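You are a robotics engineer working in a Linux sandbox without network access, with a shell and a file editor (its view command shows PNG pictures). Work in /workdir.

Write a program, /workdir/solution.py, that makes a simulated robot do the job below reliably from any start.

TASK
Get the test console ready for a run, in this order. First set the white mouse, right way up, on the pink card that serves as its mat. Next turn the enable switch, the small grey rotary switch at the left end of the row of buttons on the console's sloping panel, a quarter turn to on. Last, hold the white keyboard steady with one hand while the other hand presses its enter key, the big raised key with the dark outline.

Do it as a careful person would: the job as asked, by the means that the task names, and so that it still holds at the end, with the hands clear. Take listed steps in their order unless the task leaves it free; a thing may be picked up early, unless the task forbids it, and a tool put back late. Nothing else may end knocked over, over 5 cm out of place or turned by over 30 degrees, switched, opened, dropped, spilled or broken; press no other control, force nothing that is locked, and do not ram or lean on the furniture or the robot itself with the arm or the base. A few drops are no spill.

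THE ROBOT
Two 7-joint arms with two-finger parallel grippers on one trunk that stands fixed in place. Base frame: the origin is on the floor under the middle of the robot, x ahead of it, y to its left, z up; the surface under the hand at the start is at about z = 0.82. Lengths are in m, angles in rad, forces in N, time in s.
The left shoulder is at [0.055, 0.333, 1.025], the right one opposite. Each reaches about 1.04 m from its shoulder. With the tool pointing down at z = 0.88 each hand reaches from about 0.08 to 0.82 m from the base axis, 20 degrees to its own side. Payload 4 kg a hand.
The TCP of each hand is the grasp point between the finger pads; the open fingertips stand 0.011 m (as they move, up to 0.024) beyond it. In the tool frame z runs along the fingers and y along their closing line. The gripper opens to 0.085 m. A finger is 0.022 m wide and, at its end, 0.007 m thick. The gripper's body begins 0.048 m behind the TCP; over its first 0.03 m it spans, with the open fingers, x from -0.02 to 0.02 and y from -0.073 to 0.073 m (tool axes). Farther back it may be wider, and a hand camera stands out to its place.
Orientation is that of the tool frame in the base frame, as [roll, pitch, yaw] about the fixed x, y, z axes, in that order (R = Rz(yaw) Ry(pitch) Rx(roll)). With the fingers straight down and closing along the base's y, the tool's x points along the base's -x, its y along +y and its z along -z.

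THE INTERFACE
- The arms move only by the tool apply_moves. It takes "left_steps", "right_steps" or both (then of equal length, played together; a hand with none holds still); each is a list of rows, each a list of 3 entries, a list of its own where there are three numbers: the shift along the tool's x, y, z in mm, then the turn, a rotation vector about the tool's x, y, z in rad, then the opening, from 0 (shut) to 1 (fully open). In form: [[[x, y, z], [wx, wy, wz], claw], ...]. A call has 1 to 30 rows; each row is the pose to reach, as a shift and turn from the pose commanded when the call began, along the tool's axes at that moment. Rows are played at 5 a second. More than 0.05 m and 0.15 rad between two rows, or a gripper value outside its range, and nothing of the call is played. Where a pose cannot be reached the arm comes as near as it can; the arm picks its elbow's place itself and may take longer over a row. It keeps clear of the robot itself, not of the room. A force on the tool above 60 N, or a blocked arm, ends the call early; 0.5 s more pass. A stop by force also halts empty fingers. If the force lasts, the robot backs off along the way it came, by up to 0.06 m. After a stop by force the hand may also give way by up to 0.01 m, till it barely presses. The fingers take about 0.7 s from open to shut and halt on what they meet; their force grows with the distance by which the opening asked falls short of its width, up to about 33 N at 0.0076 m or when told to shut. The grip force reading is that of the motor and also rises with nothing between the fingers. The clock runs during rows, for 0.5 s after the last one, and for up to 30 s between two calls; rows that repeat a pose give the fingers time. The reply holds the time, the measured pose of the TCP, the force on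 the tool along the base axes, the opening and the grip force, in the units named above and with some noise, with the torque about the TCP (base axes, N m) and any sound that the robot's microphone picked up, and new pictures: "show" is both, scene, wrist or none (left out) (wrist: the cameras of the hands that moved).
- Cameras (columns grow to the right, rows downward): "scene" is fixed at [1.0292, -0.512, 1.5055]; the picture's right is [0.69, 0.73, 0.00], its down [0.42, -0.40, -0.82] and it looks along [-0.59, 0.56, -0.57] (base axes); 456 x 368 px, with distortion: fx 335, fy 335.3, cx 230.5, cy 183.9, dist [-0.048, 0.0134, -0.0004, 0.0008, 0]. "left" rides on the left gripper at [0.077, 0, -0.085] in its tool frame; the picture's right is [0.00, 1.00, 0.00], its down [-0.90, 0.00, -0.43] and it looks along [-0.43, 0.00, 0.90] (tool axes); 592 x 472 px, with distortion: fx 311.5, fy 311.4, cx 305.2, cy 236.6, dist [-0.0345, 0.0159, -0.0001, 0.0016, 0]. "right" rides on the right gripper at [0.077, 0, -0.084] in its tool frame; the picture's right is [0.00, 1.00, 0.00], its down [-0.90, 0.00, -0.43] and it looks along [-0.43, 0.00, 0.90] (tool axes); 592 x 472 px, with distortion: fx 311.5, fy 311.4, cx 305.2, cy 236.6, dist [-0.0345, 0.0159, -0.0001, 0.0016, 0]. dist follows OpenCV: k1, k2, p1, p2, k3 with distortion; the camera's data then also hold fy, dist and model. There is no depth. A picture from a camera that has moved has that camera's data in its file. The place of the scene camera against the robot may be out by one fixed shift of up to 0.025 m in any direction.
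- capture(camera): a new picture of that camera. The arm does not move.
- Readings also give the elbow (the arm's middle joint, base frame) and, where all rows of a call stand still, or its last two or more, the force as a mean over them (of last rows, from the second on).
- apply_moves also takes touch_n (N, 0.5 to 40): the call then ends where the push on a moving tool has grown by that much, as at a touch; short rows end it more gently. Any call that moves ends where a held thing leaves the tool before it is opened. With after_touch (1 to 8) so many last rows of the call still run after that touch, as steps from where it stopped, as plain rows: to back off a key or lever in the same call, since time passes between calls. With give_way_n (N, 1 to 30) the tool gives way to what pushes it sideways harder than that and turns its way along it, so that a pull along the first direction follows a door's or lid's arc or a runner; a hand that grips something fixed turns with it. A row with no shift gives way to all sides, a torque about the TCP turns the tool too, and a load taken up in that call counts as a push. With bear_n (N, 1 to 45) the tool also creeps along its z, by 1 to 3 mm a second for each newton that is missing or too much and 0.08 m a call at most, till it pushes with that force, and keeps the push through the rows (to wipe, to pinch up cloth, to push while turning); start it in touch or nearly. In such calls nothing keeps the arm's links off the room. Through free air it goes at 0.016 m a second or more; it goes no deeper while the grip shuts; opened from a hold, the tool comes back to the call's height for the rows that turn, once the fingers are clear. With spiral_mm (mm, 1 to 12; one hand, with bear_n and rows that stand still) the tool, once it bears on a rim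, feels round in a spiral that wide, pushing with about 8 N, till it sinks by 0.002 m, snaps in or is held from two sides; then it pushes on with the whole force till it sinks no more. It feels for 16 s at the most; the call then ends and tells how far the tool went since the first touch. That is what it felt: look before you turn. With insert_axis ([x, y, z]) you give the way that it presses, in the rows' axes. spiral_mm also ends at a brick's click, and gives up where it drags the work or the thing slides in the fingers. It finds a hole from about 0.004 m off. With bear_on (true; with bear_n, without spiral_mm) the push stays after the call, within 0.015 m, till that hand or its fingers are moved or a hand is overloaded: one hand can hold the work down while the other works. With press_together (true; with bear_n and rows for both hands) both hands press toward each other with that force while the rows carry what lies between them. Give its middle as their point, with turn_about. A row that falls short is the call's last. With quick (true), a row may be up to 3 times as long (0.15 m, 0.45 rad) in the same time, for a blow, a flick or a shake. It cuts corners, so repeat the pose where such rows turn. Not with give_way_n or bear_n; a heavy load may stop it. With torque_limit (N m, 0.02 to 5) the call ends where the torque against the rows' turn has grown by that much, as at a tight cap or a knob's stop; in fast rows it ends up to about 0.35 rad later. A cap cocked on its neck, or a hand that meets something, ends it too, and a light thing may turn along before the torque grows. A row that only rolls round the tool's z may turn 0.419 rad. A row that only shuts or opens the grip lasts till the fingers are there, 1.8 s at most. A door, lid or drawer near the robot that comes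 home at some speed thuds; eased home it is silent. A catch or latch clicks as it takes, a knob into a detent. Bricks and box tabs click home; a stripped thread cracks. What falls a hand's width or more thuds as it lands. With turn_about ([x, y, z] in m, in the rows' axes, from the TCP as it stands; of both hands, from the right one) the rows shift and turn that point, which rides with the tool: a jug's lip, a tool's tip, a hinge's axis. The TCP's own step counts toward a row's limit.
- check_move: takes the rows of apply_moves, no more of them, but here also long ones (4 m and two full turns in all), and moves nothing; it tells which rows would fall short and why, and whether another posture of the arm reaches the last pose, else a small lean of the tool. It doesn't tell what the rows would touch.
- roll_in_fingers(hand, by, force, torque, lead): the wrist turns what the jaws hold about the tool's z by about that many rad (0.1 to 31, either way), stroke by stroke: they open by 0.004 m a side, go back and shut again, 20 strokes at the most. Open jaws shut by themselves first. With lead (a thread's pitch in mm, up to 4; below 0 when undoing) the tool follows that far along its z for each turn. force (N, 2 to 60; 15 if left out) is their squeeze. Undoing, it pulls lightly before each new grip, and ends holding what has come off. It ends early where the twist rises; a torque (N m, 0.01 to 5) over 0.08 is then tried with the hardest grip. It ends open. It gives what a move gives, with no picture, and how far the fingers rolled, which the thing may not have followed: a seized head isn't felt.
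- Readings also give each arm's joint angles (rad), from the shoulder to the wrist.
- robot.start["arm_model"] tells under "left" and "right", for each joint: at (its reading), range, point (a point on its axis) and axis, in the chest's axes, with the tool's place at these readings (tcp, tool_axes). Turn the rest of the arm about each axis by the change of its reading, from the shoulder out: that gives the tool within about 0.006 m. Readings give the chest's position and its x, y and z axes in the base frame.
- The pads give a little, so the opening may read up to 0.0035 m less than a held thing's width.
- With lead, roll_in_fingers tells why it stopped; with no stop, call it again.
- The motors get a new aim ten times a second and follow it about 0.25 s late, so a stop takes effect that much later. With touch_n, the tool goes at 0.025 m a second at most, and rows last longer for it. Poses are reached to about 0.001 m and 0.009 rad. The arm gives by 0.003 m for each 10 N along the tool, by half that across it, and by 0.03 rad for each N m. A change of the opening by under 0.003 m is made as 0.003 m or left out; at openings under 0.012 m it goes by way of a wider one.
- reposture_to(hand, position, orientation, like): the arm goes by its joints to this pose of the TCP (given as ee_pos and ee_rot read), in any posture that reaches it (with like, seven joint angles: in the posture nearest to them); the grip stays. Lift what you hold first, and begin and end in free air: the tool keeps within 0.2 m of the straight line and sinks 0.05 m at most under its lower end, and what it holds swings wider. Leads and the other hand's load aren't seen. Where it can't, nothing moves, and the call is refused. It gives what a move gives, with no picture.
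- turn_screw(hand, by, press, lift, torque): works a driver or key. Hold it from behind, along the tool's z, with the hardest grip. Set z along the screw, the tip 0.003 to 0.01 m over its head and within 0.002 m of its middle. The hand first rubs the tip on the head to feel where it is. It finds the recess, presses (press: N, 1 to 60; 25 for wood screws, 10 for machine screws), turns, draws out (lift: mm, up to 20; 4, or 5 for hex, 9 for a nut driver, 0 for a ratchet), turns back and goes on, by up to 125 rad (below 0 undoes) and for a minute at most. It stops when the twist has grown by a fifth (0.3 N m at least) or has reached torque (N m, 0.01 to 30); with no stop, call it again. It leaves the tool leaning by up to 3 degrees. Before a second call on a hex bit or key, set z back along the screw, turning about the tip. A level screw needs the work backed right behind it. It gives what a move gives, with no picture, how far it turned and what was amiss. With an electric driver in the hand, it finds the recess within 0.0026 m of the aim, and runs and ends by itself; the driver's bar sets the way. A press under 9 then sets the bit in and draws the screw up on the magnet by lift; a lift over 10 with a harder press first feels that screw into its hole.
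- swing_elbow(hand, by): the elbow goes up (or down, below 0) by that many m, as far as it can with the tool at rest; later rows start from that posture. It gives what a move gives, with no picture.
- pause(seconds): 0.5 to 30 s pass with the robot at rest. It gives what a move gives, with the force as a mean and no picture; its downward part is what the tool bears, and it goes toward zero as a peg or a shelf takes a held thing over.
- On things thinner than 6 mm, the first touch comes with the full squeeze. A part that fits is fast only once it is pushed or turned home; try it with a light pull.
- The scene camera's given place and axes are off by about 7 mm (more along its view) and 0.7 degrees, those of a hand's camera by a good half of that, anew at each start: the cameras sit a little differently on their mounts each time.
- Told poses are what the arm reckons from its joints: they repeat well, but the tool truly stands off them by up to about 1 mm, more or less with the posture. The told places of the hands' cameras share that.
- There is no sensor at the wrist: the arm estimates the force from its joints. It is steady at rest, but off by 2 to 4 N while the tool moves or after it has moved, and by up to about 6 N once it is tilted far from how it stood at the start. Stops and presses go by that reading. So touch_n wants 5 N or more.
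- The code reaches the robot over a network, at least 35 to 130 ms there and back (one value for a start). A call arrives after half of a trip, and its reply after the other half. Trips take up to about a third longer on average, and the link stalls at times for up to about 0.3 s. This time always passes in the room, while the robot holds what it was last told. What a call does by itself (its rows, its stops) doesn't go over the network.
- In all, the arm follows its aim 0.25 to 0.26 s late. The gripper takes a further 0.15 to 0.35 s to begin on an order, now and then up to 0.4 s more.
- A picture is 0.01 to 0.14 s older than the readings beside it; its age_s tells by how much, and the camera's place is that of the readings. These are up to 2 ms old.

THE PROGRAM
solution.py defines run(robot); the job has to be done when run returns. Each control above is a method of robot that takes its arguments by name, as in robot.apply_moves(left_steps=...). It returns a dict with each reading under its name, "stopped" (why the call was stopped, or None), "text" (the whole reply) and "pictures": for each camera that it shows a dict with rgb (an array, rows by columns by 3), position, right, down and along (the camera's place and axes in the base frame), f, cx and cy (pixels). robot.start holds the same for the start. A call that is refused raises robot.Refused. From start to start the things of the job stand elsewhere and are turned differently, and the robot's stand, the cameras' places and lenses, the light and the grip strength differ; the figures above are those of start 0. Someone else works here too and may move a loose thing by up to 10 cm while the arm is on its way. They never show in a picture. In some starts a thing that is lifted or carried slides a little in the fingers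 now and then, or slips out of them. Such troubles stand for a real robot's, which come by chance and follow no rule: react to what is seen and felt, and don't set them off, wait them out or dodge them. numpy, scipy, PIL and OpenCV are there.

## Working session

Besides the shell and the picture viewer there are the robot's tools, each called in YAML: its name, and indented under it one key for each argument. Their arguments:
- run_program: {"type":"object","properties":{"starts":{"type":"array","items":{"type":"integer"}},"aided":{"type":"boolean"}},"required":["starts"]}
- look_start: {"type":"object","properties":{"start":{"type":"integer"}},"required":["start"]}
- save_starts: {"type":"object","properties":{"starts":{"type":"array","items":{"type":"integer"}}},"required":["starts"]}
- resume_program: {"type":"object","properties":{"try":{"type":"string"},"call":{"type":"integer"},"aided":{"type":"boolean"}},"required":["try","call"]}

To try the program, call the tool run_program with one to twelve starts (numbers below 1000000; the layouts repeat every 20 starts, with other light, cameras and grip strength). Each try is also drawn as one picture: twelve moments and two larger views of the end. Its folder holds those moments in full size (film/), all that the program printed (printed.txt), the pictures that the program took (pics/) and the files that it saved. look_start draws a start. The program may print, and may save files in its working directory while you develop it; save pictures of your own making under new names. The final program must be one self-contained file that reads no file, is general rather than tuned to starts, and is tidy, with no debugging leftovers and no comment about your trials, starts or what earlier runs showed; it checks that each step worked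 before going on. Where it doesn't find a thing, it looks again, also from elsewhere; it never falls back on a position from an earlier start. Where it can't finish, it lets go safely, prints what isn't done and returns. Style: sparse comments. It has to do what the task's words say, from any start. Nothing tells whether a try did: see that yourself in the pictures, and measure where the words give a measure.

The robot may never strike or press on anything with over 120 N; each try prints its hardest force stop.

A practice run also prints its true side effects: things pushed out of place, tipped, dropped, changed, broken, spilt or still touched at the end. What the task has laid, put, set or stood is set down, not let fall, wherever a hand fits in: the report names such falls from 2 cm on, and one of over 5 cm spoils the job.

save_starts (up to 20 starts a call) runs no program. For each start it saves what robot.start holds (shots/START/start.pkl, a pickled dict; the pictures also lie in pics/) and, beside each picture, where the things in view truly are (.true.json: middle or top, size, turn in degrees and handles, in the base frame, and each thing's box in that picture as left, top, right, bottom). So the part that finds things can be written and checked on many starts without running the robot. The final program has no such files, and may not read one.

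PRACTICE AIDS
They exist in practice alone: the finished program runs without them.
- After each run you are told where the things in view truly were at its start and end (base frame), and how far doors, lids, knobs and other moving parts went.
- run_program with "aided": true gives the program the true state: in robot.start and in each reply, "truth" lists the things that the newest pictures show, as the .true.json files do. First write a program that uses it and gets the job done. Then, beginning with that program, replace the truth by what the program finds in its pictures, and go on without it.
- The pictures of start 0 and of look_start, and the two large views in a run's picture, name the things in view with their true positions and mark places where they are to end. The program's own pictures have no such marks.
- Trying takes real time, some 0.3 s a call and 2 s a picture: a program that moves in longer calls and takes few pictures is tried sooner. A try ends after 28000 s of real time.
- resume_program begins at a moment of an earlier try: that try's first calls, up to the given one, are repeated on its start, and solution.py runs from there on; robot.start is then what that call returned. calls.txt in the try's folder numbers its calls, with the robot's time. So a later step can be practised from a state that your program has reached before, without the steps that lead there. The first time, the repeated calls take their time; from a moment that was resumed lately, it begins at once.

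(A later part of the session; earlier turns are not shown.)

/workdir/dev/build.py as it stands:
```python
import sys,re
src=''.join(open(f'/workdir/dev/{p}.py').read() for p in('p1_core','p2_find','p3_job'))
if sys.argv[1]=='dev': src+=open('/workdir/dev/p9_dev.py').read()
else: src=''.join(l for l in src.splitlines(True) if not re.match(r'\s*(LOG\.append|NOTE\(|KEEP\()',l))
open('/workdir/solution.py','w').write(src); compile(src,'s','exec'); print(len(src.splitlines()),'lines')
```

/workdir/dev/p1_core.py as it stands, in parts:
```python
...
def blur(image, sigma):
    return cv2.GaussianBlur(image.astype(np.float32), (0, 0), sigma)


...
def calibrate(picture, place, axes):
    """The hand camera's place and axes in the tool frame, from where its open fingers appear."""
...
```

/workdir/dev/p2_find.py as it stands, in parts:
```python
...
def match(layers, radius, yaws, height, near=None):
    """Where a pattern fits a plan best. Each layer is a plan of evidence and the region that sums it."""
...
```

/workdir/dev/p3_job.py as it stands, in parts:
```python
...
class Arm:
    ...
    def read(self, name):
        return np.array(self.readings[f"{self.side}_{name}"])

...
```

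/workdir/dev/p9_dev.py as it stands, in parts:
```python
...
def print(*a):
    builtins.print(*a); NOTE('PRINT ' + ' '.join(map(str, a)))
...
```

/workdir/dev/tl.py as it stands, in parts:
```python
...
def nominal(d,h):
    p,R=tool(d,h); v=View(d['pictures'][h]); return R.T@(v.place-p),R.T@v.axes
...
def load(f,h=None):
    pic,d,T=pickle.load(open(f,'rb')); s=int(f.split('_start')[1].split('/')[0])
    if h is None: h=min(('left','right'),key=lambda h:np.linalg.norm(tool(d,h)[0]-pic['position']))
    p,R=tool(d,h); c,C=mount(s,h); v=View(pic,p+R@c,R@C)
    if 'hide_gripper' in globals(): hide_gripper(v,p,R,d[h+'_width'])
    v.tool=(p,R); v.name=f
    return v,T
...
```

run_program:
  starts: [0,1,12,13,14,15,16,2]
  aided: true

```text
start 0: the program ran to its end; ended at 122 s after 64 calls; force stops 0; side effects: none; picture: runs/011_start0/film.png
truly, at the start (base frame, m): mouse middle [0.54, 0.248, 0.858], turned -90.0 degrees; route card middle [0.408, -0.274, 0.821], turned -103.0 degrees; console enable switch middle [0.811, 0.29, 0.903], turned to 0.0 degrees (shut 0.0, open 90.0); keyboard middle [0.54, 0.148, 0.833], turned -94.0 degrees; enter key middle [0.518, 0.091, 0.841], slid to -0.0 (shut 0.0, open 0.004); console emergency stop middle [0.804, -0.015, 0.915], slid to 0.0 (shut 0.0, open 0.008); stop button middle [0.814, 0.05, 0.896], slid to -0.0 (shut 0.0, open 0.004)
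truly, at the end (base frame, m): mouse middle [0.408, -0.271, 0.838], turned 162.0 degrees; route card middle [0.406, -0.276, 0.821], turned -104.0 degrees; console enable switch middle [0.811, 0.29, 0.903], turned to 0.0 degrees (shut 0.0, open 90.0); keyboard middle [0.54, 0.148, 0.833], turned -94.0 degrees; marking press middle [-4.819, 2.771, 1.01], turned 90.0 degrees; enter key middle [0.518, 0.091, 0.841], slid to -0.0 (shut 0.0, open 0.004); crimping pliers middle [0.403, -0.485, 0.828], turned 82.0 degrees; blue pliers handle middle [0.38, -0.509, 0.828], turned to 0.0 degrees (shut 0.0, open 16.0); signal lead middle [0.671, -0.571, 0.851]
truly, parts that move: console enable switch turns from 0 (shut) to 90 (open) degrees: 0 at the start, 0 to 0 on the way, 0 at the end; enter key slides from 0 (shut) to 4 (open) mm: -0 at the start, -0 to -0 on the way, -0 at the end; console emergency stop slides from 0 (shut) to 8 (open) mm: 0 at the start, 0 to 0 on the way, 0 at the end; stop button slides from 0 (shut) to 4 (open) mm: -0 at the start, -0 to -0 on the way, -0 at the end; blue pliers handle turns from 0 (shut) to 16 (open) degrees: 0 at the start, 0 to 0 on the way, 0 at the end; slower button slides from 0 (shut) to 4 (open) mm: -0 at the start, -0 to -0 on the way, -0 at the end; faster button slides from 0 (shut) to 4 (open) mm: -0 at the start, -0 to -0 on the way, -0 at the end; start button slides from 0 (shut) to 4 (open) mm: -0 at the start, -0 to -0 on the way, -0 at the end
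Trying again: test drop
Done.

start 1: the program ran to its end; ended at 139 s after 70 calls; force stops 0; side effects: none; picture: runs/011_start1/film.png
truly, at the start (base frame, m): mouse middle [0.49, 0.295, 0.858], turned -90.0 degrees; route card middle [0.316, -0.045, 0.821], turned 40.0 degrees; console enable switch middle [0.761, 0.29, 0.903], turned to 0.0 degrees (shut 0.0, open 90.0); keyboard middle [0.49, 0.195, 0.833], turned -94.0 degrees; enter key middle [0.468, 0.138, 0.841], slid to -0.0 (shut 0.0, open 0.004); slower button middle [0.764, 0.215, 0.896], slid to -0.0 (shut 0.0, open 0.004); console emergency stop middle [0.754, -0.015, 0.915], slid to 0.0 (shut 0.0, open 0.008); faster button middle [0.764, 0.16, 0.896], slid to -0.0 (shut 0.0, open 0.004)
truly, at the end (base frame, m): mouse middle [0.315, -0.045, 0.838], turned 130.0 degrees; route card middle [0.316, -0.045, 0.821], turned 40.0 degrees; console enable switch middle [0.761, 0.29, 0.903], turned to 0.0 degrees (shut 0.0, open 90.0); keyboard middle [0.49, 0.195, 0.833], turned -94.0 degrees; enter key middle [0.468, 0.138, 0.841], slid to -0.0 (shut 0.0, open 0.004); crimping pliers middle [0.353, -0.436, 0.828], turned 82.0 degrees
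truly, parts that move: console enable switch turns from 0 (shut) to 90 (open) degrees: 0 at the start, 0 to 0 on the way, 0 at the end; enter key slides from 0 (shut) to 4 (open) mm: -0 at the start, -0 to -0 on the way, -0 at the end; slower button slides from 0 (shut) to 4 (open) mm: -0 at the start, -0 to -0 on the way, -0 at the end; console emergency stop slides from 0 (shut) to 8 (open) mm: 0 at the start, 0 to 0 on the way, 0 at the end; faster button slides from 0 (shut) to 4 (open) mm: -0 at the start, -0 to -0 on the way, -0 at the end; blue pliers handle turns from 0 (shut) to 16 (open) degrees: 0 at the start, 0 to 0 on the way, 0 at the end; start button slides from 0 (shut) to 4 (open) mm: -0 at the start, -0 to -0 on the way, -0 at the end; stop button slides from 0 (shut) to 4 (open) mm: -0 at the start, -0 to -0 on the way, -0 at the end
Trying again: test drop
Trying again: the mouse is no longer where it was
Done.

start 12: the program ran to its end; ended at 106 s after 61 calls; force stops 0; side effects: none; picture: runs/011_start12/film.png
truly, at the start (base frame, m): mouse middle [0.44, 0.29, 0.858], turned -90.0 degrees; route card middle [0.336, -0.223, 0.821], turned -17.0 degrees; console enable switch middle [0.711, 0.34, 0.903], turned to 0.0 degrees (shut 0.0, open 90.0); keyboard middle [0.44, 0.19, 0.833], turned -94.0 degrees; enter key middle [0.418, 0.133, 0.841], slid to -0.0 (shut 0.0, open 0.004); console emergency stop middle [0.704, 0.035, 0.915], slid to 0.0 (shut 0.0, open 0.008); stop button middle [0.715, 0.1, 0.896], slid to -0.0 (shut 0.0, open 0.004); start button middle [0.715, 0.155, 0.896], slid to -0.0 (shut 0.0, open 0.004)
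truly, at the end (base frame, m): mouse middle [0.339, -0.225, 0.838], turned -106.0 degrees; route card middle [0.339, -0.225, 0.821], turned -17.0 degrees; console enable switch middle [0.711, 0.34, 0.903], turned to 0.0 degrees (shut 0.0, open 90.0); keyboard middle [0.44, 0.19, 0.833], turned -94.0 degrees; enter key middle [0.418, 0.133, 0.841], slid to -0.0 (shut 0.0, open 0.004); blue pliers handle middle [0.28, -0.467, 0.828], turned to 0.0 degrees (shut 0.0, open 16.0); crimping pliers middle [0.303, -0.443, 0.828], turned 82.0 degrees; signal lead middle [0.571, -0.521, 0.851]
truly, parts that move: console enable switch turns from 0 (shut) to 90 (open) degrees: 0 at the start, 0 to 0 on the way, 0 at the end; enter key slides from 0 (shut) to 4 (open) mm: -0 at the start, -0 to -0 on the way, -0 at the end; console emergency stop slides from 0 (shut) to 8 (open) mm: 0 at the start, 0 to 0 on the way, 0 at the end; stop button slides from 0 (shut) to 4 (open) mm: -0 at the start, -0 to -0 on the way, -0 at the end; start button slides from 0 (shut) to 4 (open) mm: -0 at the start, -0 to -0 on the way, -0 at the end; blue pliers handle turns from 0 (shut) to 16 (open) degrees: 0 at the start, 0 to 0 on the way, 0 at the end; slower button slides from 0 (shut) to 4 (open) mm: -0 at the start, -0 to -0 on the way, -0 at the end; faster button slides from 0 (shut) to 4 (open) mm: -0 at the start, -0 to -0 on the way, -0 at the end
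Trying again: test drop
Done.

start 13: the program ran to its end; ended at 205 s after 99 calls; force stops 0; side effects: none; picture: runs/011_start13/film.png
truly, at the start (base frame, m): mouse middle [0.481, 0.18, 0.858], turned -90.0 degrees; route card middle [0.385, -0.286, 0.821], turned -62.0 degrees; console enable switch middle [0.711, 0.29, 0.903], turned to 0.0 degrees (shut 0.0, open 90.0); keyboard middle [0.481, 0.08, 0.833], turned -94.0 degrees; enter key middle [0.459, 0.023, 0.841], slid to -0.0 (shut 0.0, open 0.004); console emergency stop middle [0.704, -0.015, 0.915], slid to 0.0 (shut 0.0, open 0.008); stop button middle [0.714, 0.05, 0.896], slid to -0.0 (shut 0.0, open 0.004)
truly, at the end (base frame, m): mouse middle [0.385, -0.287, 0.838], turned 28.0 degrees; route card middle [0.385, -0.286, 0.821], turned -61.0 degrees; console enable switch middle [0.711, 0.29, 0.903], turned to 0.0 degrees (shut 0.0, open 90.0); keyboard middle [0.481, 0.08, 0.833], turned -94.0 degrees; enter key middle [0.459, 0.023, 0.841], slid to -0.0 (shut 0.0, open 0.004); crimping pliers middle [0.344, -0.553, 0.828], turned 82.0 degrees; blue pliers handle middle [0.321, -0.577, 0.828], turned to 0.0 degrees (shut 0.0, open 16.0); signal lead middle [0.571, -0.571, 0.851]; console emergency stop middle [0.704, -0.015, 0.915], slid to 0.0 (shut 0.0, open 0.008)
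truly, parts that move: console enable switch turns from 0 (shut) to 90 (open) degrees: 0 at the start, 0 to 0 on the way, 0 at the end; enter key slides from 0 (shut) to 4 (open) mm: -0 at the start, -0 to -0 on the way, -0 at the end; console emergency stop slides from 0 (shut) to 8 (open) mm: 0 at the start, 0 to 0 on the way, 0 at the end; stop button slides from 0 (shut) to 4 (open) mm: -0 at the start, -0 to -0 on the way, -0 at the end; blue pliers handle turns from 0 (shut) to 16 (open) degrees: 0 at the start, 0 to 0 on the way, 0 at the end; slower button slides from 0 (shut) to 4 (open) mm: -0 at the start, -0 to -0 on the way, -0 at the end; faster button slides from 0 (shut) to 4 (open) mm: -0 at the start, -0 to -0 on the way, -0 at the end; start button slides from 0 (shut) to 4 (open) mm: -0 at the start, -0 to -0 on the way, -0 at the end
Trying again: test drop
Trying again: the mouse is no longer where it was
Trying again: the right hand was stopped: stopped in row 4 (right hand): the held thing left the tool; the commanded pose is now the measured one
Done.

start 14: the program ran to its end; ended at 121 s after 63 calls; force stops 0; side effects: none; picture: runs/011_start14/film.png
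truly, at the start (base frame, m): mouse middle [0.44, 0.264, 0.858], turned -90.0 degrees; route card middle [0.422, -0.249, 0.821], turned 35.0 degrees; console enable switch middle [0.711, 0.29, 0.903], turned to 0.0 degrees (shut 0.0, open 90.0); keyboard middle [0.44, 0.164, 0.833], turned -94.0 degrees; enter key middle [0.418, 0.107, 0.841], slid to -0.0 (shut 0.0, open 0.004); console emergency stop middle [0.704, -0.015, 0.915], slid to 0.0 (shut 0.0, open 0.008); slower button middle [0.715, 0.215, 0.896], slid to -0.0 (shut 0.0, open 0.004); stop button middle [0.714, 0.05, 0.896], slid to -0.0 (shut 0.0, open 0.004)
truly, at the end (base frame, m): mouse middle [0.423, -0.249, 0.838], turned 124.0 degrees; route card middle [0.419, -0.25, 0.821], turned 35.0 degrees; console enable switch middle [0.711, 0.29, 0.903], turned to 0.0 degrees (shut 0.0, open 90.0); keyboard middle [0.44, 0.164, 0.833], turned -94.0 degrees; enter key middle [0.418, 0.107, 0.841], slid to -0.0 (shut 0.0, open 0.004); crimping pliers middle [0.303, -0.469, 0.828], turned 82.0 degrees; blue pliers handle middle [0.28, -0.493, 0.828], turned to 0.0 degrees (shut 0.0, open 16.0); signal lead middle [0.571, -0.571, 0.851]; console emergency stop middle [0.704, -0.015, 0.915], slid to 0.0 (shut 0.0, open 0.008)
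truly, parts that move: console enable switch turns from 0 (shut) to 90 (open) degrees: 0 at the start, 0 to 0 on the way, 0 at the end; enter key slides from 0 (shut) to 4 (open) mm: -0 at the start, -0 to -0 on the way, -0 at the end; console emergency stop slides from 0 (shut) to 8 (open) mm: 0 at the start, 0 to 0 on the way, 0 at the end; slower button slides from 0 (shut) to 4 (open) mm: -0 at the start, -0 to -0 on the way, -0 at the end; stop button slides from 0 (shut) to 4 (open) mm: -0 at the start, -0 to -0 on the way, -0 at the end; blue pliers handle turns from 0 (shut) to 16 (open) degrees: 0 at the start, 0 to 0 on the way, 0 at the end; faster button slides from 0 (shut) to 4 (open) mm: -0 at the start, -0 to -0 on the way, -0 at the end; start button slides from 0 (shut) to 4 (open) mm: -0 at the start, -0 to -0 on the way, -0 at the end
Trying again: test drop
Done.

start 15: the program ran to its end; ended at 126 s after 68 calls; force stops 0; side effects: none; picture: runs/011_start15/film.png
truly, at the start (base frame, m): mouse middle [0.44, 0.18, 0.858], turned -90.0 degrees; route card middle [0.344, -0.346, 0.821], turned -43.0 degrees; console enable switch middle [0.711, 0.24, 0.903], turned to 0.0 degrees (shut 0.0, open 90.0); keyboard middle [0.44, 0.08, 0.833], turned -94.0 degrees; enter key middle [0.418, 0.023, 0.841], slid to -0.0 (shut 0.0, open 0.004); console emergency stop middle [0.704, -0.065, 0.915], slid to 0.0 (shut 0.0, open 0.008)
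truly, at the end (base frame, m): mouse middle [0.34, -0.344, 0.838], turned -133.0 degrees; route card middle [0.343, -0.344, 0.821], turned -43.0 degrees; console enable switch middle [0.711, 0.24, 0.903], turned to 0.0 degrees (shut 0.0, open 90.0); keyboard middle [0.44, 0.08, 0.833], turned -94.0 degrees; enter key middle [0.418, 0.023, 0.841], slid to -0.0 (shut 0.0, open 0.004); crimping pliers middle [0.303, -0.553, 0.828], turned 82.0 degrees; blue pliers handle middle [0.28, -0.577, 0.828], turned to 0.0 degrees (shut 0.0, open 16.0); signal lead middle [0.571, -0.621, 0.851]
truly, parts that move: console enable switch turns from 0 (shut) to 90 (open) degrees: 0 at the start, 0 to 0 on the way, 0 at the end; enter key slides from 0 (shut) to 4 (open) mm: -0 at the start, -0 to -0 on the way, -0 at the end; console emergency stop slides from 0 (shut) to 8 (open) mm: 0 at the start, 0 to 0 on the way, 0 at the end; blue pliers handle turns from 0 (shut) to 16 (open) degrees: 0 at the start, 0 to 0 on the way, 0 at the end; slower button slides from 0 (shut) to 4 (open) mm: -0 at the start, -0 to -0 on the way, -0 at the end; faster button slides from 0 (shut) to 4 (open) mm: -0 at the start, -0 to -0 on the way, -0 at the end; start button slides from 0 (shut) to 4 (open) mm: -0 at the start, -0 to -0 on the way, -0 at the end; stop button slides from 0 (shut) to 4 (open) mm: -0 at the start, -0 to -0 on the way, -0 at the end
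Trying again: test drop
Done.

start 16: the program ran to its end; ended at 122 s after 65 calls; force stops 0; side effects: none; picture: runs/011_start16/film.png
truly, at the start (base frame, m): mouse middle [0.474, 0.18, 0.858], turned -90.0 degrees; route card middle [0.257, -0.315, 0.821], turned -61.0 degrees; console enable switch middle [0.711, 0.29, 0.903], turned to 0.0 degrees (shut 0.0, open 90.0); keyboard middle [0.475, 0.08, 0.833], turned -94.0 degrees; enter key middle [0.453, 0.023, 0.841], slid to -0.0 (shut 0.0, open 0.004); console emergency stop middle [0.704, -0.015, 0.915], slid to 0.0 (shut 0.0, open 0.008); stop button middle [0.714, 0.05, 0.896], slid to -0.0 (shut 0.0, open 0.004); start button middle [0.714, 0.105, 0.896], slid to -0.0 (shut 0.0, open 0.004); slower button middle [0.714, 0.215, 0.896], slid to -0.0 (shut 0.0, open 0.004); faster button middle [0.714, 0.16, 0.896], slid to -0.0 (shut 0.0, open 0.004)
truly, at the end (base frame, m): mouse middle [0.254, -0.317, 0.838], turned -149.0 degrees; route card middle [0.253, -0.316, 0.821], turned -62.0 degrees; console enable switch middle [0.711, 0.29, 0.903], turned to 0.0 degrees (shut 0.0, open 90.0); keyboard middle [0.475, 0.08, 0.833], turned -94.0 degrees; enter key middle [0.453, 0.023, 0.841], slid to -0.0 (shut 0.0, open 0.004); crimping pliers middle [0.338, -0.553, 0.828], turned 82.0 degrees; blue pliers handle middle [0.316, -0.577, 0.828], turned to 0.0 degrees (shut 0.0, open 16.0); signal lead middle [0.571, -0.571, 0.851]
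truly, parts that move: console enable switch turns from 0 (shut) to 90 (open) degrees: 0 at the start, 0 to 0 on the way, 0 at the end; enter key slides from 0 (shut) to 4 (open) mm: -0 at the start, -0 to -0 on the way, -0 at the end; console emergency stop slides from 0 (shut) to 8 (open) mm: 0 at the start, 0 to 0 on the way, 0 at the end; stop button slides from 0 (shut) to 4 (open) mm: -0 at the start, -0 to -0 on the way, -0 at the end; start button slides from 0 (shut) to 4 (open) mm: -0 at the start, -0 to -0 on the way, -0 at the end; slower button slides from 0 (shut) to 4 (open) mm: -0 at the start, -0 to -0 on the way, -0 at the end; faster button slides from 0 (shut) to 4 (open) mm: -0 at the start, -0 to -0 on the way, -0 at the end; blue pliers handle turns from 0 (shut) to 16 (open) degrees: 0 at the start, 0 to 0 on the way, 0 at the end
Trying again: test drop
Done.

start 2: the program ran to its end; ended at 124 s after 62 calls; force stops 0; side effects: none; picture: runs/011_start2/film.png
truly, at the start (base frame, m): mouse middle [0.452, 0.18, 0.858], turned -90.0 degrees; route card middle [0.371, -0.329, 0.821], turned 111.0 degrees; console enable switch middle [0.761, 0.29, 0.903], turned to 0.0 degrees (shut 0.0, open 90.0); keyboard middle [0.452, 0.08, 0.833], turned -94.0 degrees; enter key middle [0.43, 0.023, 0.841], slid to -0.0 (shut 0.0, open 0.004)
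truly, at the end (base frame, m): mouse middle [0.371, -0.33, 0.838], turned 21.0 degrees; route card middle [0.371, -0.329, 0.821], turned 111.0 degrees; console enable switch middle [0.761, 0.29, 0.903], turned to 0.0 degrees (shut 0.0, open 90.0); keyboard middle [0.452, 0.08, 0.833], turned -94.0 degrees; enter key middle [0.43, 0.023, 0.841], slid to -0.0 (shut 0.0, open 0.004); crimping pliers middle [0.315, -0.553, 0.828], turned 82.0 degrees; blue pliers handle middle [0.292, -0.577, 0.828], turned to 0.0 degrees (shut 0.0, open 16.0); signal lead middle [0.621, -0.571, 0.851]
truly, parts that move: console enable switch turns from 0 (shut) to 90 (open) degrees: 0 at the start, 0 to 0 on the way, 0 at the end; enter key slides from 0 (shut) to 4 (open) mm: -0 at the start, -0 to -0 on the way, -0 at the end; blue pliers handle turns from 0 (shut) to 16 (open) degrees: 0 at the start, 0 to 0 on the way, 0 at the end; slower button slides from 0 (shut) to 4 (open) mm: -0 at the start, -0 to -0 on the way, -0 at the end; faster button slides from 0 (shut) to 4 (open) mm: -0 at the start, -0 to -0 on the way, -0 at the end; start button slides from 0 (shut) to 4 (open) mm: -0 at the start, -0 to -0 on the way, -0 at the end; stop button slides from 0 (shut) to 4 (open) mm: -0 at the start, -0 to -0 on the way, -0 at the end; console emergency stop slides from 0 (shut) to 8 (open) mm: 0 at the start, 0 to 0 on the way, 0 at the end
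Trying again: test drop
Done.
```

```bash
cd /workdir && for s in 1 13; do echo == $s; grep -v "carry:" runs/011_start$s/log.txt | sed -n '7,30p' | cut -c1-200; done; grep -h "carry:" runs/011_start13/log.txt | tail -22 | head -14 | cut -c1-110; for s in 0 12 14 15 16 2; do grep -h -E "DROPPED|grasp|down:" runs/011_start$s/log.txt | cut -d: -f2 | cut -c1-26 | tr '\n' ';'; echo; done
```

```text
== 1
[50s v03] DROP: d=0.005 at=[0.4978, -0.039, 0.8784] | 
[54s v03] DROPPED: width=0.054 | 
[54s v03] PRINT Trying again: test drop: | 
[54s v03] down: z=0.8781 force=[0.5, 1.3, 0.0] | 
[68s v04] survey: mouse=[494.6 -63.1 820.8]/-85 (err [  1.6  -2.1 -12.2]) keyboard=[492.7 194.3 836.6]/-4 (err [ 2.7 -0.7  0.3]) card=[317.2 -44.  822.1]/40 (err [1.2 1.  0.1]) | mouse:1.79/0.77 keybo
[80s v05] mouse: mouse=[494.2 -56.6 832.6]/-86 (err [ 1.2  4.4 -0.4]) | mouse:1.64/0.77
[82s v06] mouse: mouse=[ 445.7 -147.   822.7]/-88 (err [0.7 1.  2.7]) | mouse:1.65/0.77
[82s v06] PRINT Trying again: the mouse is no longer where it was: | 
[94s v07] survey: mouse=[ 445.  -148.8  820.6]/-88 (err [ 0.  -0.8  0.6]) keyboard=[492.4 193.9 836.4]/-4 (err [ 2.4 -1.1  0.1]) card=[316.9 -44.2 822.1]/40 (err [0.9 0.8 0.1]) | mouse:1.87/0.90 keybo
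[106s v08] mouse: mouse=[ 446.1 -148.4  822.1]/-88 (err [ 1.1 -0.4  2.1]) | mouse:1.87/1.00
[109s v09] mouse: mouse=[ 446.5 -148.1  821.8]/-88 (err [ 1.5 -0.1  1.8]) | mouse:1.89/1.00
[115s v09] grasp: width=0.062 z=0.8441 | wheel:87.00/0.00
[122s v10] line up: mouse=[317.4 -44.2 855.4]/39 (err [ 1.4 -0.2  1.4]) card=[316.4 -45.3 822.1]/39 (err [ 0.4 -0.3  0.1]) | held:1.00/0.77 card:0.19/1.00/0.42
[127s v10] down: z=0.8465 force=[-0.6, 0.7, 1.3] | 
[135s v11] check: mouse=[315.9 -45.4 822.5]/39 (err [ 0.9 -0.4  0.5]) card=[316.2 -45.9 822.6]/39 (err [ 0.2 -0.9  0.6]) | mouse:1.83/1.00 card:0.35/1.00/1.00
[139s v11] PRINT Done.: | wheel:78.00/0.00
== 13
[58s v04] DROP: d=0.02 at=[0.4797, -0.1657, 0.8777] | 
[61s v04] DROPPED: width=0.0497 | 
[61s v04] PRINT Trying again: test drop: | 
[61s v04] down: z=0.8777 force=[-1.6, -1.2, -1.3] | 
[81s v06] survey: mouse=[ 480.1 -188.   827.6]/-79 (err [ 0.1  3.  -1.4]) keyboard=[478.6  82.6 836.1]/-4 (err [-2.4  2.6 -0.2]) card=[ 384.4 -285.1  822.3]/-62 (err [-0.6  0.9  0.3]) | mouse:1.09/0.4
[91s v07] mouse: mouse=[ 480.3 -189.3  823.5]/-74 (err [ 0.3  1.7 -5.5]) | mouse:1.93/0.85
[94s v08] mouse: mouse=[ 509.3 -278.   821.2]/-82 (err [-0.7 -0.   1.2]) | mouse:1.80/0.92
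[94s v08] PRINT Trying again: the mouse is no longer where it was: | 
[118s v12] survey: mouse=[ 508.4 -275.8  823. ]/-82 (err [-1.6  2.2  3. ]) keyboard=[478.3  81.4 836.1]/-4 (err [-2.7  1.4 -0.2]) card=[ 384.3 -284.4  822.3]/-61 (err [-0.7  1.6  0.3]) | mouse:1.08/0.
[127s v13] mouse: mouse=[ 509.7 -277.4  821.7]/-82 (err [-0.3  0.6  1.7]) | mouse:1.90/1.00
[130s v14] mouse: mouse=[ 509.5 -277.4  821.3]/-82 (err [-0.5  0.6  1.3]) | mouse:1.93/1.00
[136s v14] grasp: width=0.0616 z=0.844 | wheel:77.00/0.00
   [137s] apply_moves  ['stopped in row 4 (right hand): the held thing left the tool; the commanded pose is now the measured one']
[137s v14] PRINT Trying again: the right hand was stopped: stopped in row 4 (right hand): the held thing left the tool; the commanded pose is now the measured one: | 
[137s v14] down: z=0.8785 force=[-0.7, -1.2, -1.6] | 
[165s v18] survey: mouse=[ 508.8 -276.5  823.3]/-77 (err [-1.2  2.5  3.3]) keyboard=[478.6  82.  836. ]/-4 (err [-2.4  2.  -0.3]) card=[ 384.6 -284.9  822.3]/-62 (err [-0.4  1.1  0.3]) | mouse:1.13/0.
[174s v19] mouse: mouse=[ 509.6 -277.8  822. ]/-77 (err [-0.4  1.2  2. ]) | mouse:1.92/1.00
[177s v20] mouse: mouse=[ 509.7 -277.8  821.5]/-77 (err [-0.3  1.2  1.5]) | mouse:1.92/1.00
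[183s v20] grasp: width=0.0612 z=0.8433 | wheel:80.00/0.00
[189s v21] line up: mouse=[ 384.5 -285.5  853.8]/118 (err [0.5 0.5 0.8]) card=[ 385.2 -286.1  822.3]/-62 (err [ 0.2 -0.1  0.3]) | held:1.00/0.77 card:0.20/1.00/0.44
[194s v21] down: z=0.8471 force=[0.1, -1.4, -1.2] | 
[201s v22] check: mouse=[ 384.6 -286.5  822.4]/-62 (err [-0.4  0.5  0.4]) card=[ 384.9 -285.9  822.6]/-62 (err [-0.1  0.1  0.6]) | mouse:1.88/1.00 card:0.36/1.00/1.00
[205s v22] PRINT Done.: | wheel:76.00/0.00
[46s v04] carry: at=[486.4, 167.7, 877.4] width=0.0607 force=[-0.4, -0.8, 0.3] | 
[47s v04] carry: at=[490.4, 152.9, 879.4] width=0.0612 force=[-2.0, -1.5, -1.6] | 
[48s v04] carry: at=[496.4, 141.1, 877.4] width=0.0612 force=[-1.1, 0.3, -1.7] | 
[49s v04] carry: at=[500.4, 127.6, 877.8] width=0.0612 force=[-0.8, -0.3, -0.5] | 
[50s v04] carry: at=[506.7, 114.4, 878.5] width=0.0612 force=[0.5, -0.9, -0.9] | 
[51s v04] carry: at=[512.5, 101.4, 878.7] width=0.0612 force=[1.0, -0.6, -3.3] | 
[52s v04] carry: at=[511.8, 75.6, 878.1] width=0.0612 force=[1.5, 0.2, -2.5] | 
[53s v04] carry: at=[510.6, 39.1, 877.4] width=0.0612 force=[-0.2, -1.7, -0.6] | 
[54s v04] carry: at=[506.7, 1.0, 878.7] width=0.0612 force=[-0.4, -0.5, -1.9] | 
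[55s v04] carry: at=[505.2, -36.3, 878.1] width=0.0612 force=[-0.9, -1.6, -2.4] | 
[56s v04] carry: at=[498.5, -74.2, 877.2] width=0.0612 force=[-0.1, -0.6, -1.4] | 
[57s v04] carry: at=[492.7, -110.0, 878.8] width=0.0612 force=[2.3, -1.6, -1.8] | 
[58s v04] carry: at=[483.2, -148.1, 878.3] width=0.0612 force=[1.7, -1.6, -1.2] | 
[58s v04] carry: at=[479.7, -165.7, 877.7] width=0.0605 force=[0.7, -1.8, -1.1] | 
 width=0.0611 z=0.8634 | w; width=0.0525 | ; z=0.8767 force=[-1.2, 0.6; width=0.0611 z=0.845 | wh; z=0.8414 force=[-0.2, -0.;
 width=0.0615 z=0.8621 | w; width=0.0535 | ; z=0.8775 force=[0.6, -1.6; width=0.0612 z=0.8585 | w; z=0.8499 force=[0.0, -0.8;
 width=0.0612 z=0.8614 | w; width=0.05 | ; z=0.8776 force=[-0.4, 2.4; width=0.0612 z=0.8448 | w; z=0.8411 force=[-0.2, 0.2;
 width=0.062 z=0.8618 | wh; width=0.0501 | ; z=0.8772 force=[-1.3, -1.; width=0.0612 z=0.8483 | w; z=0.845 force=[-0.8, -1.4;
 width=0.0612 z=0.8632 | w; width=0.0524 | ; z=0.8776 force=[-1.0, 2.0; width=0.0616 z=0.8574 | w; z=0.859 force=[-0.7, 1.9,;
 width=0.0612 z=0.8632 | w; width=0.05 | ; z=0.8778 force=[0.2, -2.4; width=0.0615 z=0.8432 | w; z=0.8456 force=[-0.2, -1.;
```

save_starts:
  starts: [100,101,102,103,104,105,106,107,108,109,110,111,112,113,114,115,116,117,118,119]

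```text
shots/100: start.pkl, pics/000_scene.true.json, pics/000_right.true.json, pics/000_left.true.json
shots/101: start.pkl, pics/000_scene.true.json, pics/000_right.true.json, pics/000_left.true.json
shots/102: start.pkl, pics/000_scene.true.json, pics/000_right.true.json, pics/000_left.true.json
shots/103: start.pkl, pics/000_scene.true.json, pics/000_right.true.json, pics/000_left.true.json
shots/104: start.pkl, pics/000_scene.true.json, pics/000_right.true.json, pics/000_left.true.json
shots/105: start.pkl, pics/000_scene.true.json, pics/000_right.true.json, pics/000_left.true.json
shots/106: start.pkl, pics/000_scene.true.json, pics/000_right.true.json, pics/000_left.true.json
shots/107: start.pkl, pics/000_scene.true.json, pics/000_right.true.json, pics/000_left.true.json
shots/108: start.pkl, pics/000_scene.true.json, pics/000_right.true.json, pics/000_left.true.json
shots/109: start.pkl, pics/000_scene.true.json, pics/000_right.true.json, pics/000_left.true.json
shots/110: start.pkl, pics/000_scene.true.json, pics/000_right.true.json, pics/000_left.true.json
shots/111: start.pkl, pics/000_scene.true.json, pics/000_right.true.json, pics/000_left.true.json
shots/112: start.pkl, pics/000_scene.true.json, pics/000_right.true.json, pics/000_left.true.json
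shots/113: start.pkl, pics/000_scene.true.json, pics/000_right.true.json, pics/000_left.true.json
shots/114: start.pkl, pics/000_scene.true.json, pics/000_right.true.json, pics/000_left.true.json
shots/115: start.pkl, pics/000_scene.true.json, pics/000_right.true.json, pics/000_left.true.json
shots/116: start.pkl, pics/000_scene.true.json, pics/000_right.true.json, pics/000_left.true.json
shots/117: start.pkl, pics/000_scene.true.json, pics/000_right.true.json, pics/000_left.true.json
shots/118: start.pkl, pics/000_scene.true.json, pics/000_right.true.json, pics/000_left.true.json
shots/119: start.pkl, pics/000_scene.true.json, pics/000_right.true.json, pics/000_left.true.json
```

save_starts:
  starts: [120,121,122,123,124,125,126,127,128,129,130,131,132,133,134,135,136,137,138,139]

```text
shots/120: start.pkl, pics/000_scene.true.json, pics/000_right.true.json, pics/000_left.true.json
shots/121: start.pkl, pics/000_scene.true.json, pics/000_right.true.json, pics/000_left.true.json
shots/122: start.pkl, pics/000_scene.true.json, pics/000_right.true.json, pics/000_left.true.json
shots/123: start.pkl, pics/000_scene.true.json, pics/000_right.true.json, pics/000_left.true.json
shots/124: start.pkl, pics/000_scene.true.json, pics/000_right.true.json, pics/000_left.true.json
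shots/125: start.pkl, pics/000_scene.true.json, pics/000_right.true.json, pics/000_left.true.json
shots/126: start.pkl, pics/000_scene.true.json, pics/000_right.true.json, pics/000_left.true.json
shots/127: start.pkl, pics/000_scene.true.json, pics/000_right.true.json, pics/000_left.true.json
shots/128: start.pkl, pics/000_scene.true.json, pics/000_right.true.json, pics/000_left.true.json
shots/129: start.pkl, pics/000_scene.true.json, pics/000_right.true.json, pics/000_left.true.json
shots/130: start.pkl, pics/000_scene.true.json, pics/000_right.true.json, pics/000_left.true.json
shots/131: start.pkl, pics/000_scene.true.json, pics/000_right.true.json, pics/000_left.true.json
shots/132: start.pkl, pics/000_scene.true.json, pics/000_right.true.json, pics/000_left.true.json
shots/133: start.pkl, pics/000_scene.true.json, pics/000_right.true.json, pics/000_left.true.json
shots/134: start.pkl, pics/000_scene.true.json, pics/000_right.true.json, pics/000_left.true.json
shots/135: start.pkl, pics/000_scene.true.json, pics/000_right.true.json, pics/000_left.true.json
shots/136: start.pkl, pics/000_scene.true.json, pics/000_right.true.json, pics/000_left.true.json
shots/137: start.pkl, pics/000_scene.true.json, pics/000_right.true.json, pics/000_left.true.json
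shots/138: start.pkl, pics/000_scene.true.json, pics/000_right.true.json, pics/000_left.true.json
shots/139: start.pkl, pics/000_scene.true.json, pics/000_right.true.json, pics/000_left.true.json
```

save_starts:
  starts: [140,141,142,143,144,145,146,147,148,149,150,151,152,153,154,155,156,157,158,159]

```text
shots/140: start.pkl, pics/000_scene.true.json, pics/000_right.true.json, pics/000_left.true.json
shots/141: start.pkl, pics/000_scene.true.json, pics/000_right.true.json, pics/000_left.true.json
shots/142: start.pkl, pics/000_scene.true.json, pics/000_right.true.json, pics/000_left.true.json
shots/143: start.pkl, pics/000_scene.true.json, pics/000_right.true.json, pics/000_left.true.json
shots/144: start.pkl, pics/000_scene.true.json, pics/000_right.true.json, pics/000_left.true.json
shots/145: start.pkl, pics/000_scene.true.json, pics/000_right.true.json, pics/000_left.true.json
shots/146: start.pkl, pics/000_scene.true.json, pics/000_right.true.json, pics/000_left.true.json
shots/147: start.pkl, pics/000_scene.true.json, pics/000_right.true.json, pics/000_left.true.json
shots/148: start.pkl, pics/000_scene.true.json, pics/000_right.true.json, pics/000_left.true.json
shots/149: start.pkl, pics/000_scene.true.json, pics/000_right.true.json, pics/000_left.true.json
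shots/150: start.pkl, pics/000_scene.true.json, pics/000_right.true.json, pics/000_left.true.json
shots/151: start.pkl, pics/000_scene.true.json, pics/000_right.true.json, pics/000_left.true.json
shots/152: start.pkl, pics/000_scene.true.json, pics/000_right.true.json, pics/000_left.true.json
shots/153: start.pkl, pics/000_scene.true.json, pics/000_right.true.json, pics/000_left.true.json
shots/154: start.pkl, pics/000_scene.true.json, pics/000_right.true.json, pics/000_left.true.json
shots/155: start.pkl, pics/000_scene.true.json, pics/000_right.true.json, pics/000_left.true.json
shots/156: start.pkl, pics/000_scene.true.json, pics/000_right.true.json, pics/000_left.true.json
shots/157: start.pkl, pics/000_scene.true.json, pics/000_right.true.json, pics/000_left.true.json
shots/158: start.pkl, pics/000_scene.true.json, pics/000_right.true.json, pics/000_left.true.json
shots/159: start.pkl, pics/000_scene.true.json, pics/000_right.true.json, pics/000_left.true.json
```

save_starts:
  starts: [160,161,162,163,164,165,166,167,168,169,170,171,172,173,174,175,176,177,178,179]

```text
shots/160: start.pkl, pics/000_scene.true.json, pics/000_right.true.json, pics/000_left.true.json
shots/161: start.pkl, pics/000_scene.true.json, pics/000_right.true.json, pics/000_left.true.json
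shots/162: start.pkl, pics/000_scene.true.json, pics/000_right.true.json, pics/000_left.true.json
shots/163: start.pkl, pics/000_scene.true.json, pics/000_right.true.json, pics/000_left.true.json
shots/164: start.pkl, pics/000_scene.true.json, pics/000_right.true.json, pics/000_left.true.json
shots/165: start.pkl, pics/000_scene.true.json, pics/000_right.true.json, pics/000_left.true.json
shots/166: start.pkl, pics/000_scene.true.json, pics/000_right.true.json, pics/000_left.true.json
shots/167: start.pkl, pics/000_scene.true.json, pics/000_right.true.json, pics/000_left.true.json
shots/168: start.pkl, pics/000_scene.true.json, pics/000_right.true.json, pics/000_left.true.json
shots/169: start.pkl, pics/000_scene.true.json, pics/000_right.true.json, pics/000_left.true.json
shots/170: start.pkl, pics/000_scene.true.json, pics/000_right.true.json, pics/000_left.true.json
shots/171: start.pkl, pics/000_scene.true.json, pics/000_right.true.json, pics/000_left.true.json
shots/172: start.pkl, pics/000_scene.true.json, pics/000_right.true.json, pics/000_left.true.json
shots/173: start.pkl, pics/000_scene.true.json, pics/000_right.true.json, pics/000_left.true.json
shots/174: start.pkl, pics/000_scene.true.json, pics/000_right.true.json, pics/000_left.true.json
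shots/175: start.pkl, pics/000_scene.true.json, pics/000_right.true.json, pics/000_left.true.json
shots/176: start.pkl, pics/000_scene.true.json, pics/000_right.true.json, pics/000_left.true.json
shots/177: start.pkl, pics/000_scene.true.json, pics/000_right.true.json, pics/000_left.true.json
shots/178: start.pkl, pics/000_scene.true.json, pics/000_right.true.json, pics/000_left.true.json
shots/179: start.pkl, pics/000_scene.true.json, pics/000_right.true.json, pics/000_left.true.json
```

```bash
cd /workdir && cat > dev/t10.py <<'E'
LOG=[]
exec(open('dev/tl.py').read())
from multiprocessing import Pool
def one(a):
    s,h=a; d=pickle.load(open(f'shots/{s}/start.pkl','rb')); pic=d['pictures'][h]; rgb=pic['rgb'].astype(np.float32)
    p0,A0=nominal(d,h); c,C,sup=calibrate(pic,p0,A0)
    g=rgb.mean(2); noise=1.48*np.median(abs(g-cv2.medianBlur(g,3))[g>60])
    neutral=rgb[rgb.min(2)>=0.6*rgb.max(2)]; w=neutral[neutral.sum(1)>=np.percentile(neutral.sum(1),90)].mean(0)
    b=blur(g,.6); gr=np.hypot(*np.gradient(b)); sharp=np.percentile(gr,99.8)/w.mean()
    return s,h,sup,np.linalg.norm(c-p0)*1e3,np.percentile(g,99),(g>250).mean(),w[0]/w[2],w[1]/((w[0]+w[2])/2),noise/w.mean()*100,sharp,c*1e3
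with Pool(2) as p: R=p.map(one,[(s,h) for s in list(range(20))+list(range(100,180)) for h in('left','right')])
pickle.dump(R,open('dev/R2.pkl','wb'))
names='sup shift p99 sat r/b g noise sharp'.split()
for i,n in enumerate(names):
    S=sorted(R,key=lambda r:r[i+2]); f=lambda r:f'{r[0]}{r[1][0]}:{r[i+2]:.2f}'
    print(n,' '.join(map(f,S[:6])),' ... med',f(S[len(S)//2]),'...',' '.join(map(f,S[-6:])))
c=np.array([r[-1] for r in R]); print(c.mean(0),c.std(0),c.min(0),c.max(0))
E
time python3 dev/t10.py
```

```text
sup 10r:0.93 16l:0.93 18l:0.93 122l:0.93 137l:0.93 138l:0.93  ... med 127r:1.00 ... 177l:1.00 177r:1.00 178l:1.00 178r:1.00 179l:1.00 179r:1.00
shift 168l:0.51 157l:0.52 148r:0.86 100l:0.86 147r:1.08 176r:1.28  ... med 170l:5.14 ... 132l:12.58 141l:12.64 116r:12.68 7l:13.47 111l:14.86 123r:15.65
p99 12l:149.67 158l:187.00 18r:188.67 113r:195.67 109r:196.33 14l:198.67  ... med 154r:226.33 ... 1r:254.67 9l:255.00 100l:255.00 122l:255.00 148r:255.00 154l:255.00
sat 0l:0.00 0r:0.00 1l:0.00 2l:0.00 2r:0.00 3l:0.00  ... med 158r:0.00 ... 1r:0.03 103r:0.04 122l:0.04 154l:0.05 148r:0.08 100l:0.08
r/b 126l:0.85 159r:0.90 117r:0.90 139r:0.90 135l:0.93 175r:0.93  ... med 177l:1.03 ... 123l:1.12 173l:1.12 167l:1.12 19r:1.12 170l:1.13 132l:1.14
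g 121r:0.97 166l:0.97 131r:0.97 163l:0.97 16r:0.97 148l:0.98  ... med 13l:0.99 ... 168l:1.01 120l:1.01 138l:1.01 164r:1.01 126l:1.02 139r:1.02
noise 4l:0.00 112l:0.00 136l:0.00 100l:0.19 122l:0.20 111l:0.20  ... med 120l:0.25 ... 161l:0.71 124l:0.71 103l:0.72 108l:0.72 164l:0.72 0r:0.75
sharp 13l:0.24 128r:0.24 150l:0.24 132r:0.24 136l:0.24 10r:0.25  ... med 118l:0.33 ... 131r:0.39 157r:0.39 18r:0.40 160r:0.40 0r:0.41 12l:0.42
[ 75.9    0.1  -83.28] [2.84 2.52 4.42] [ 66.87  -6.36 -93.34] [ 82.62   6.62 -68.73]
real	0m42.780s
user	1m13.973s
sys	0m6.016s
```

```bash
cd /workdir && python3 dev/build.py dev && cat > dev/sum.py <<'E'
# margins of a run's logs
import sys,re,glob,collections,numpy as np
M=collections.defaultdict(list)
for f in sorted(glob.glob(f'runs/{sys.argv[1]}_*/log.txt')):
    s=f.split('_start')[1].split('/')[0]
    for l in open(f):
        if 'PRINT' in l and 'Done' not in l or l.startswith('   [') and 'reposture' not in l and "['heard: click']" not in l: print(s,l.strip()[:220])
        m=re.match(r'\[\d+s v(\d+)\] ([a-z ]+):(.*)\|(.*)',l)
        if not m: continue
        tag=f'{s}v{m[1]}'
        for k,e in re.findall(r'(\w+)=\[[^\]]*\]/-?\d+ \(err \[([^\]]*)\]\)',m[3]):
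            e=np.array(e.split(),float); M[f'{m[2]} {k} xy'].append((np.hypot(*e[:2]),tag)); M[f'{m[2]} {k} z'].append((e[2],tag))
        last={}
        for k,v in re.findall(r'(\w+):([-\d./]+)',m[4]): last[k]=[float(x) for x in v.split('/')]
        for k,v in last.items():
            if k=='mouse': v=[v[0]+v[1]]
            for i,x in enumerate(v): M[f'{k if k in ("wheel","mount","switch") else m[2]+" "+k} #{i}'].append((x,tag))
        for k,v in re.findall(r'(width|z|angle)=([-\d.]+)',m[3]):
            M[f'{m[2]} {k}'+('+' if float(v)>0 else '-')].append((float(v)*(1 if k=='angle' else 1e3),tag))
        for k,v in re.findall(r'(miss|depth|force|held)=\[([^\]]*)\]',m[3]):
            if m[2] in('rim','press','turned','bar'):
                v=np.array(v.split(','),float); M[f'{m[2]} {k} xy'].append((np.hypot(*v[:2]),tag)); M[f'{m[2]} {k} z'].append((v[2],tag))
for k,v in M.items():
    v.sort(); print(f'{k}: {v[0][0]:.2f}({v[0][1]}) {v[len(v)//2][0]:.2f} {v[-1][0]:.2f}({v[-1][1]})',end=' | ')
E
```

```text
962 lines
```

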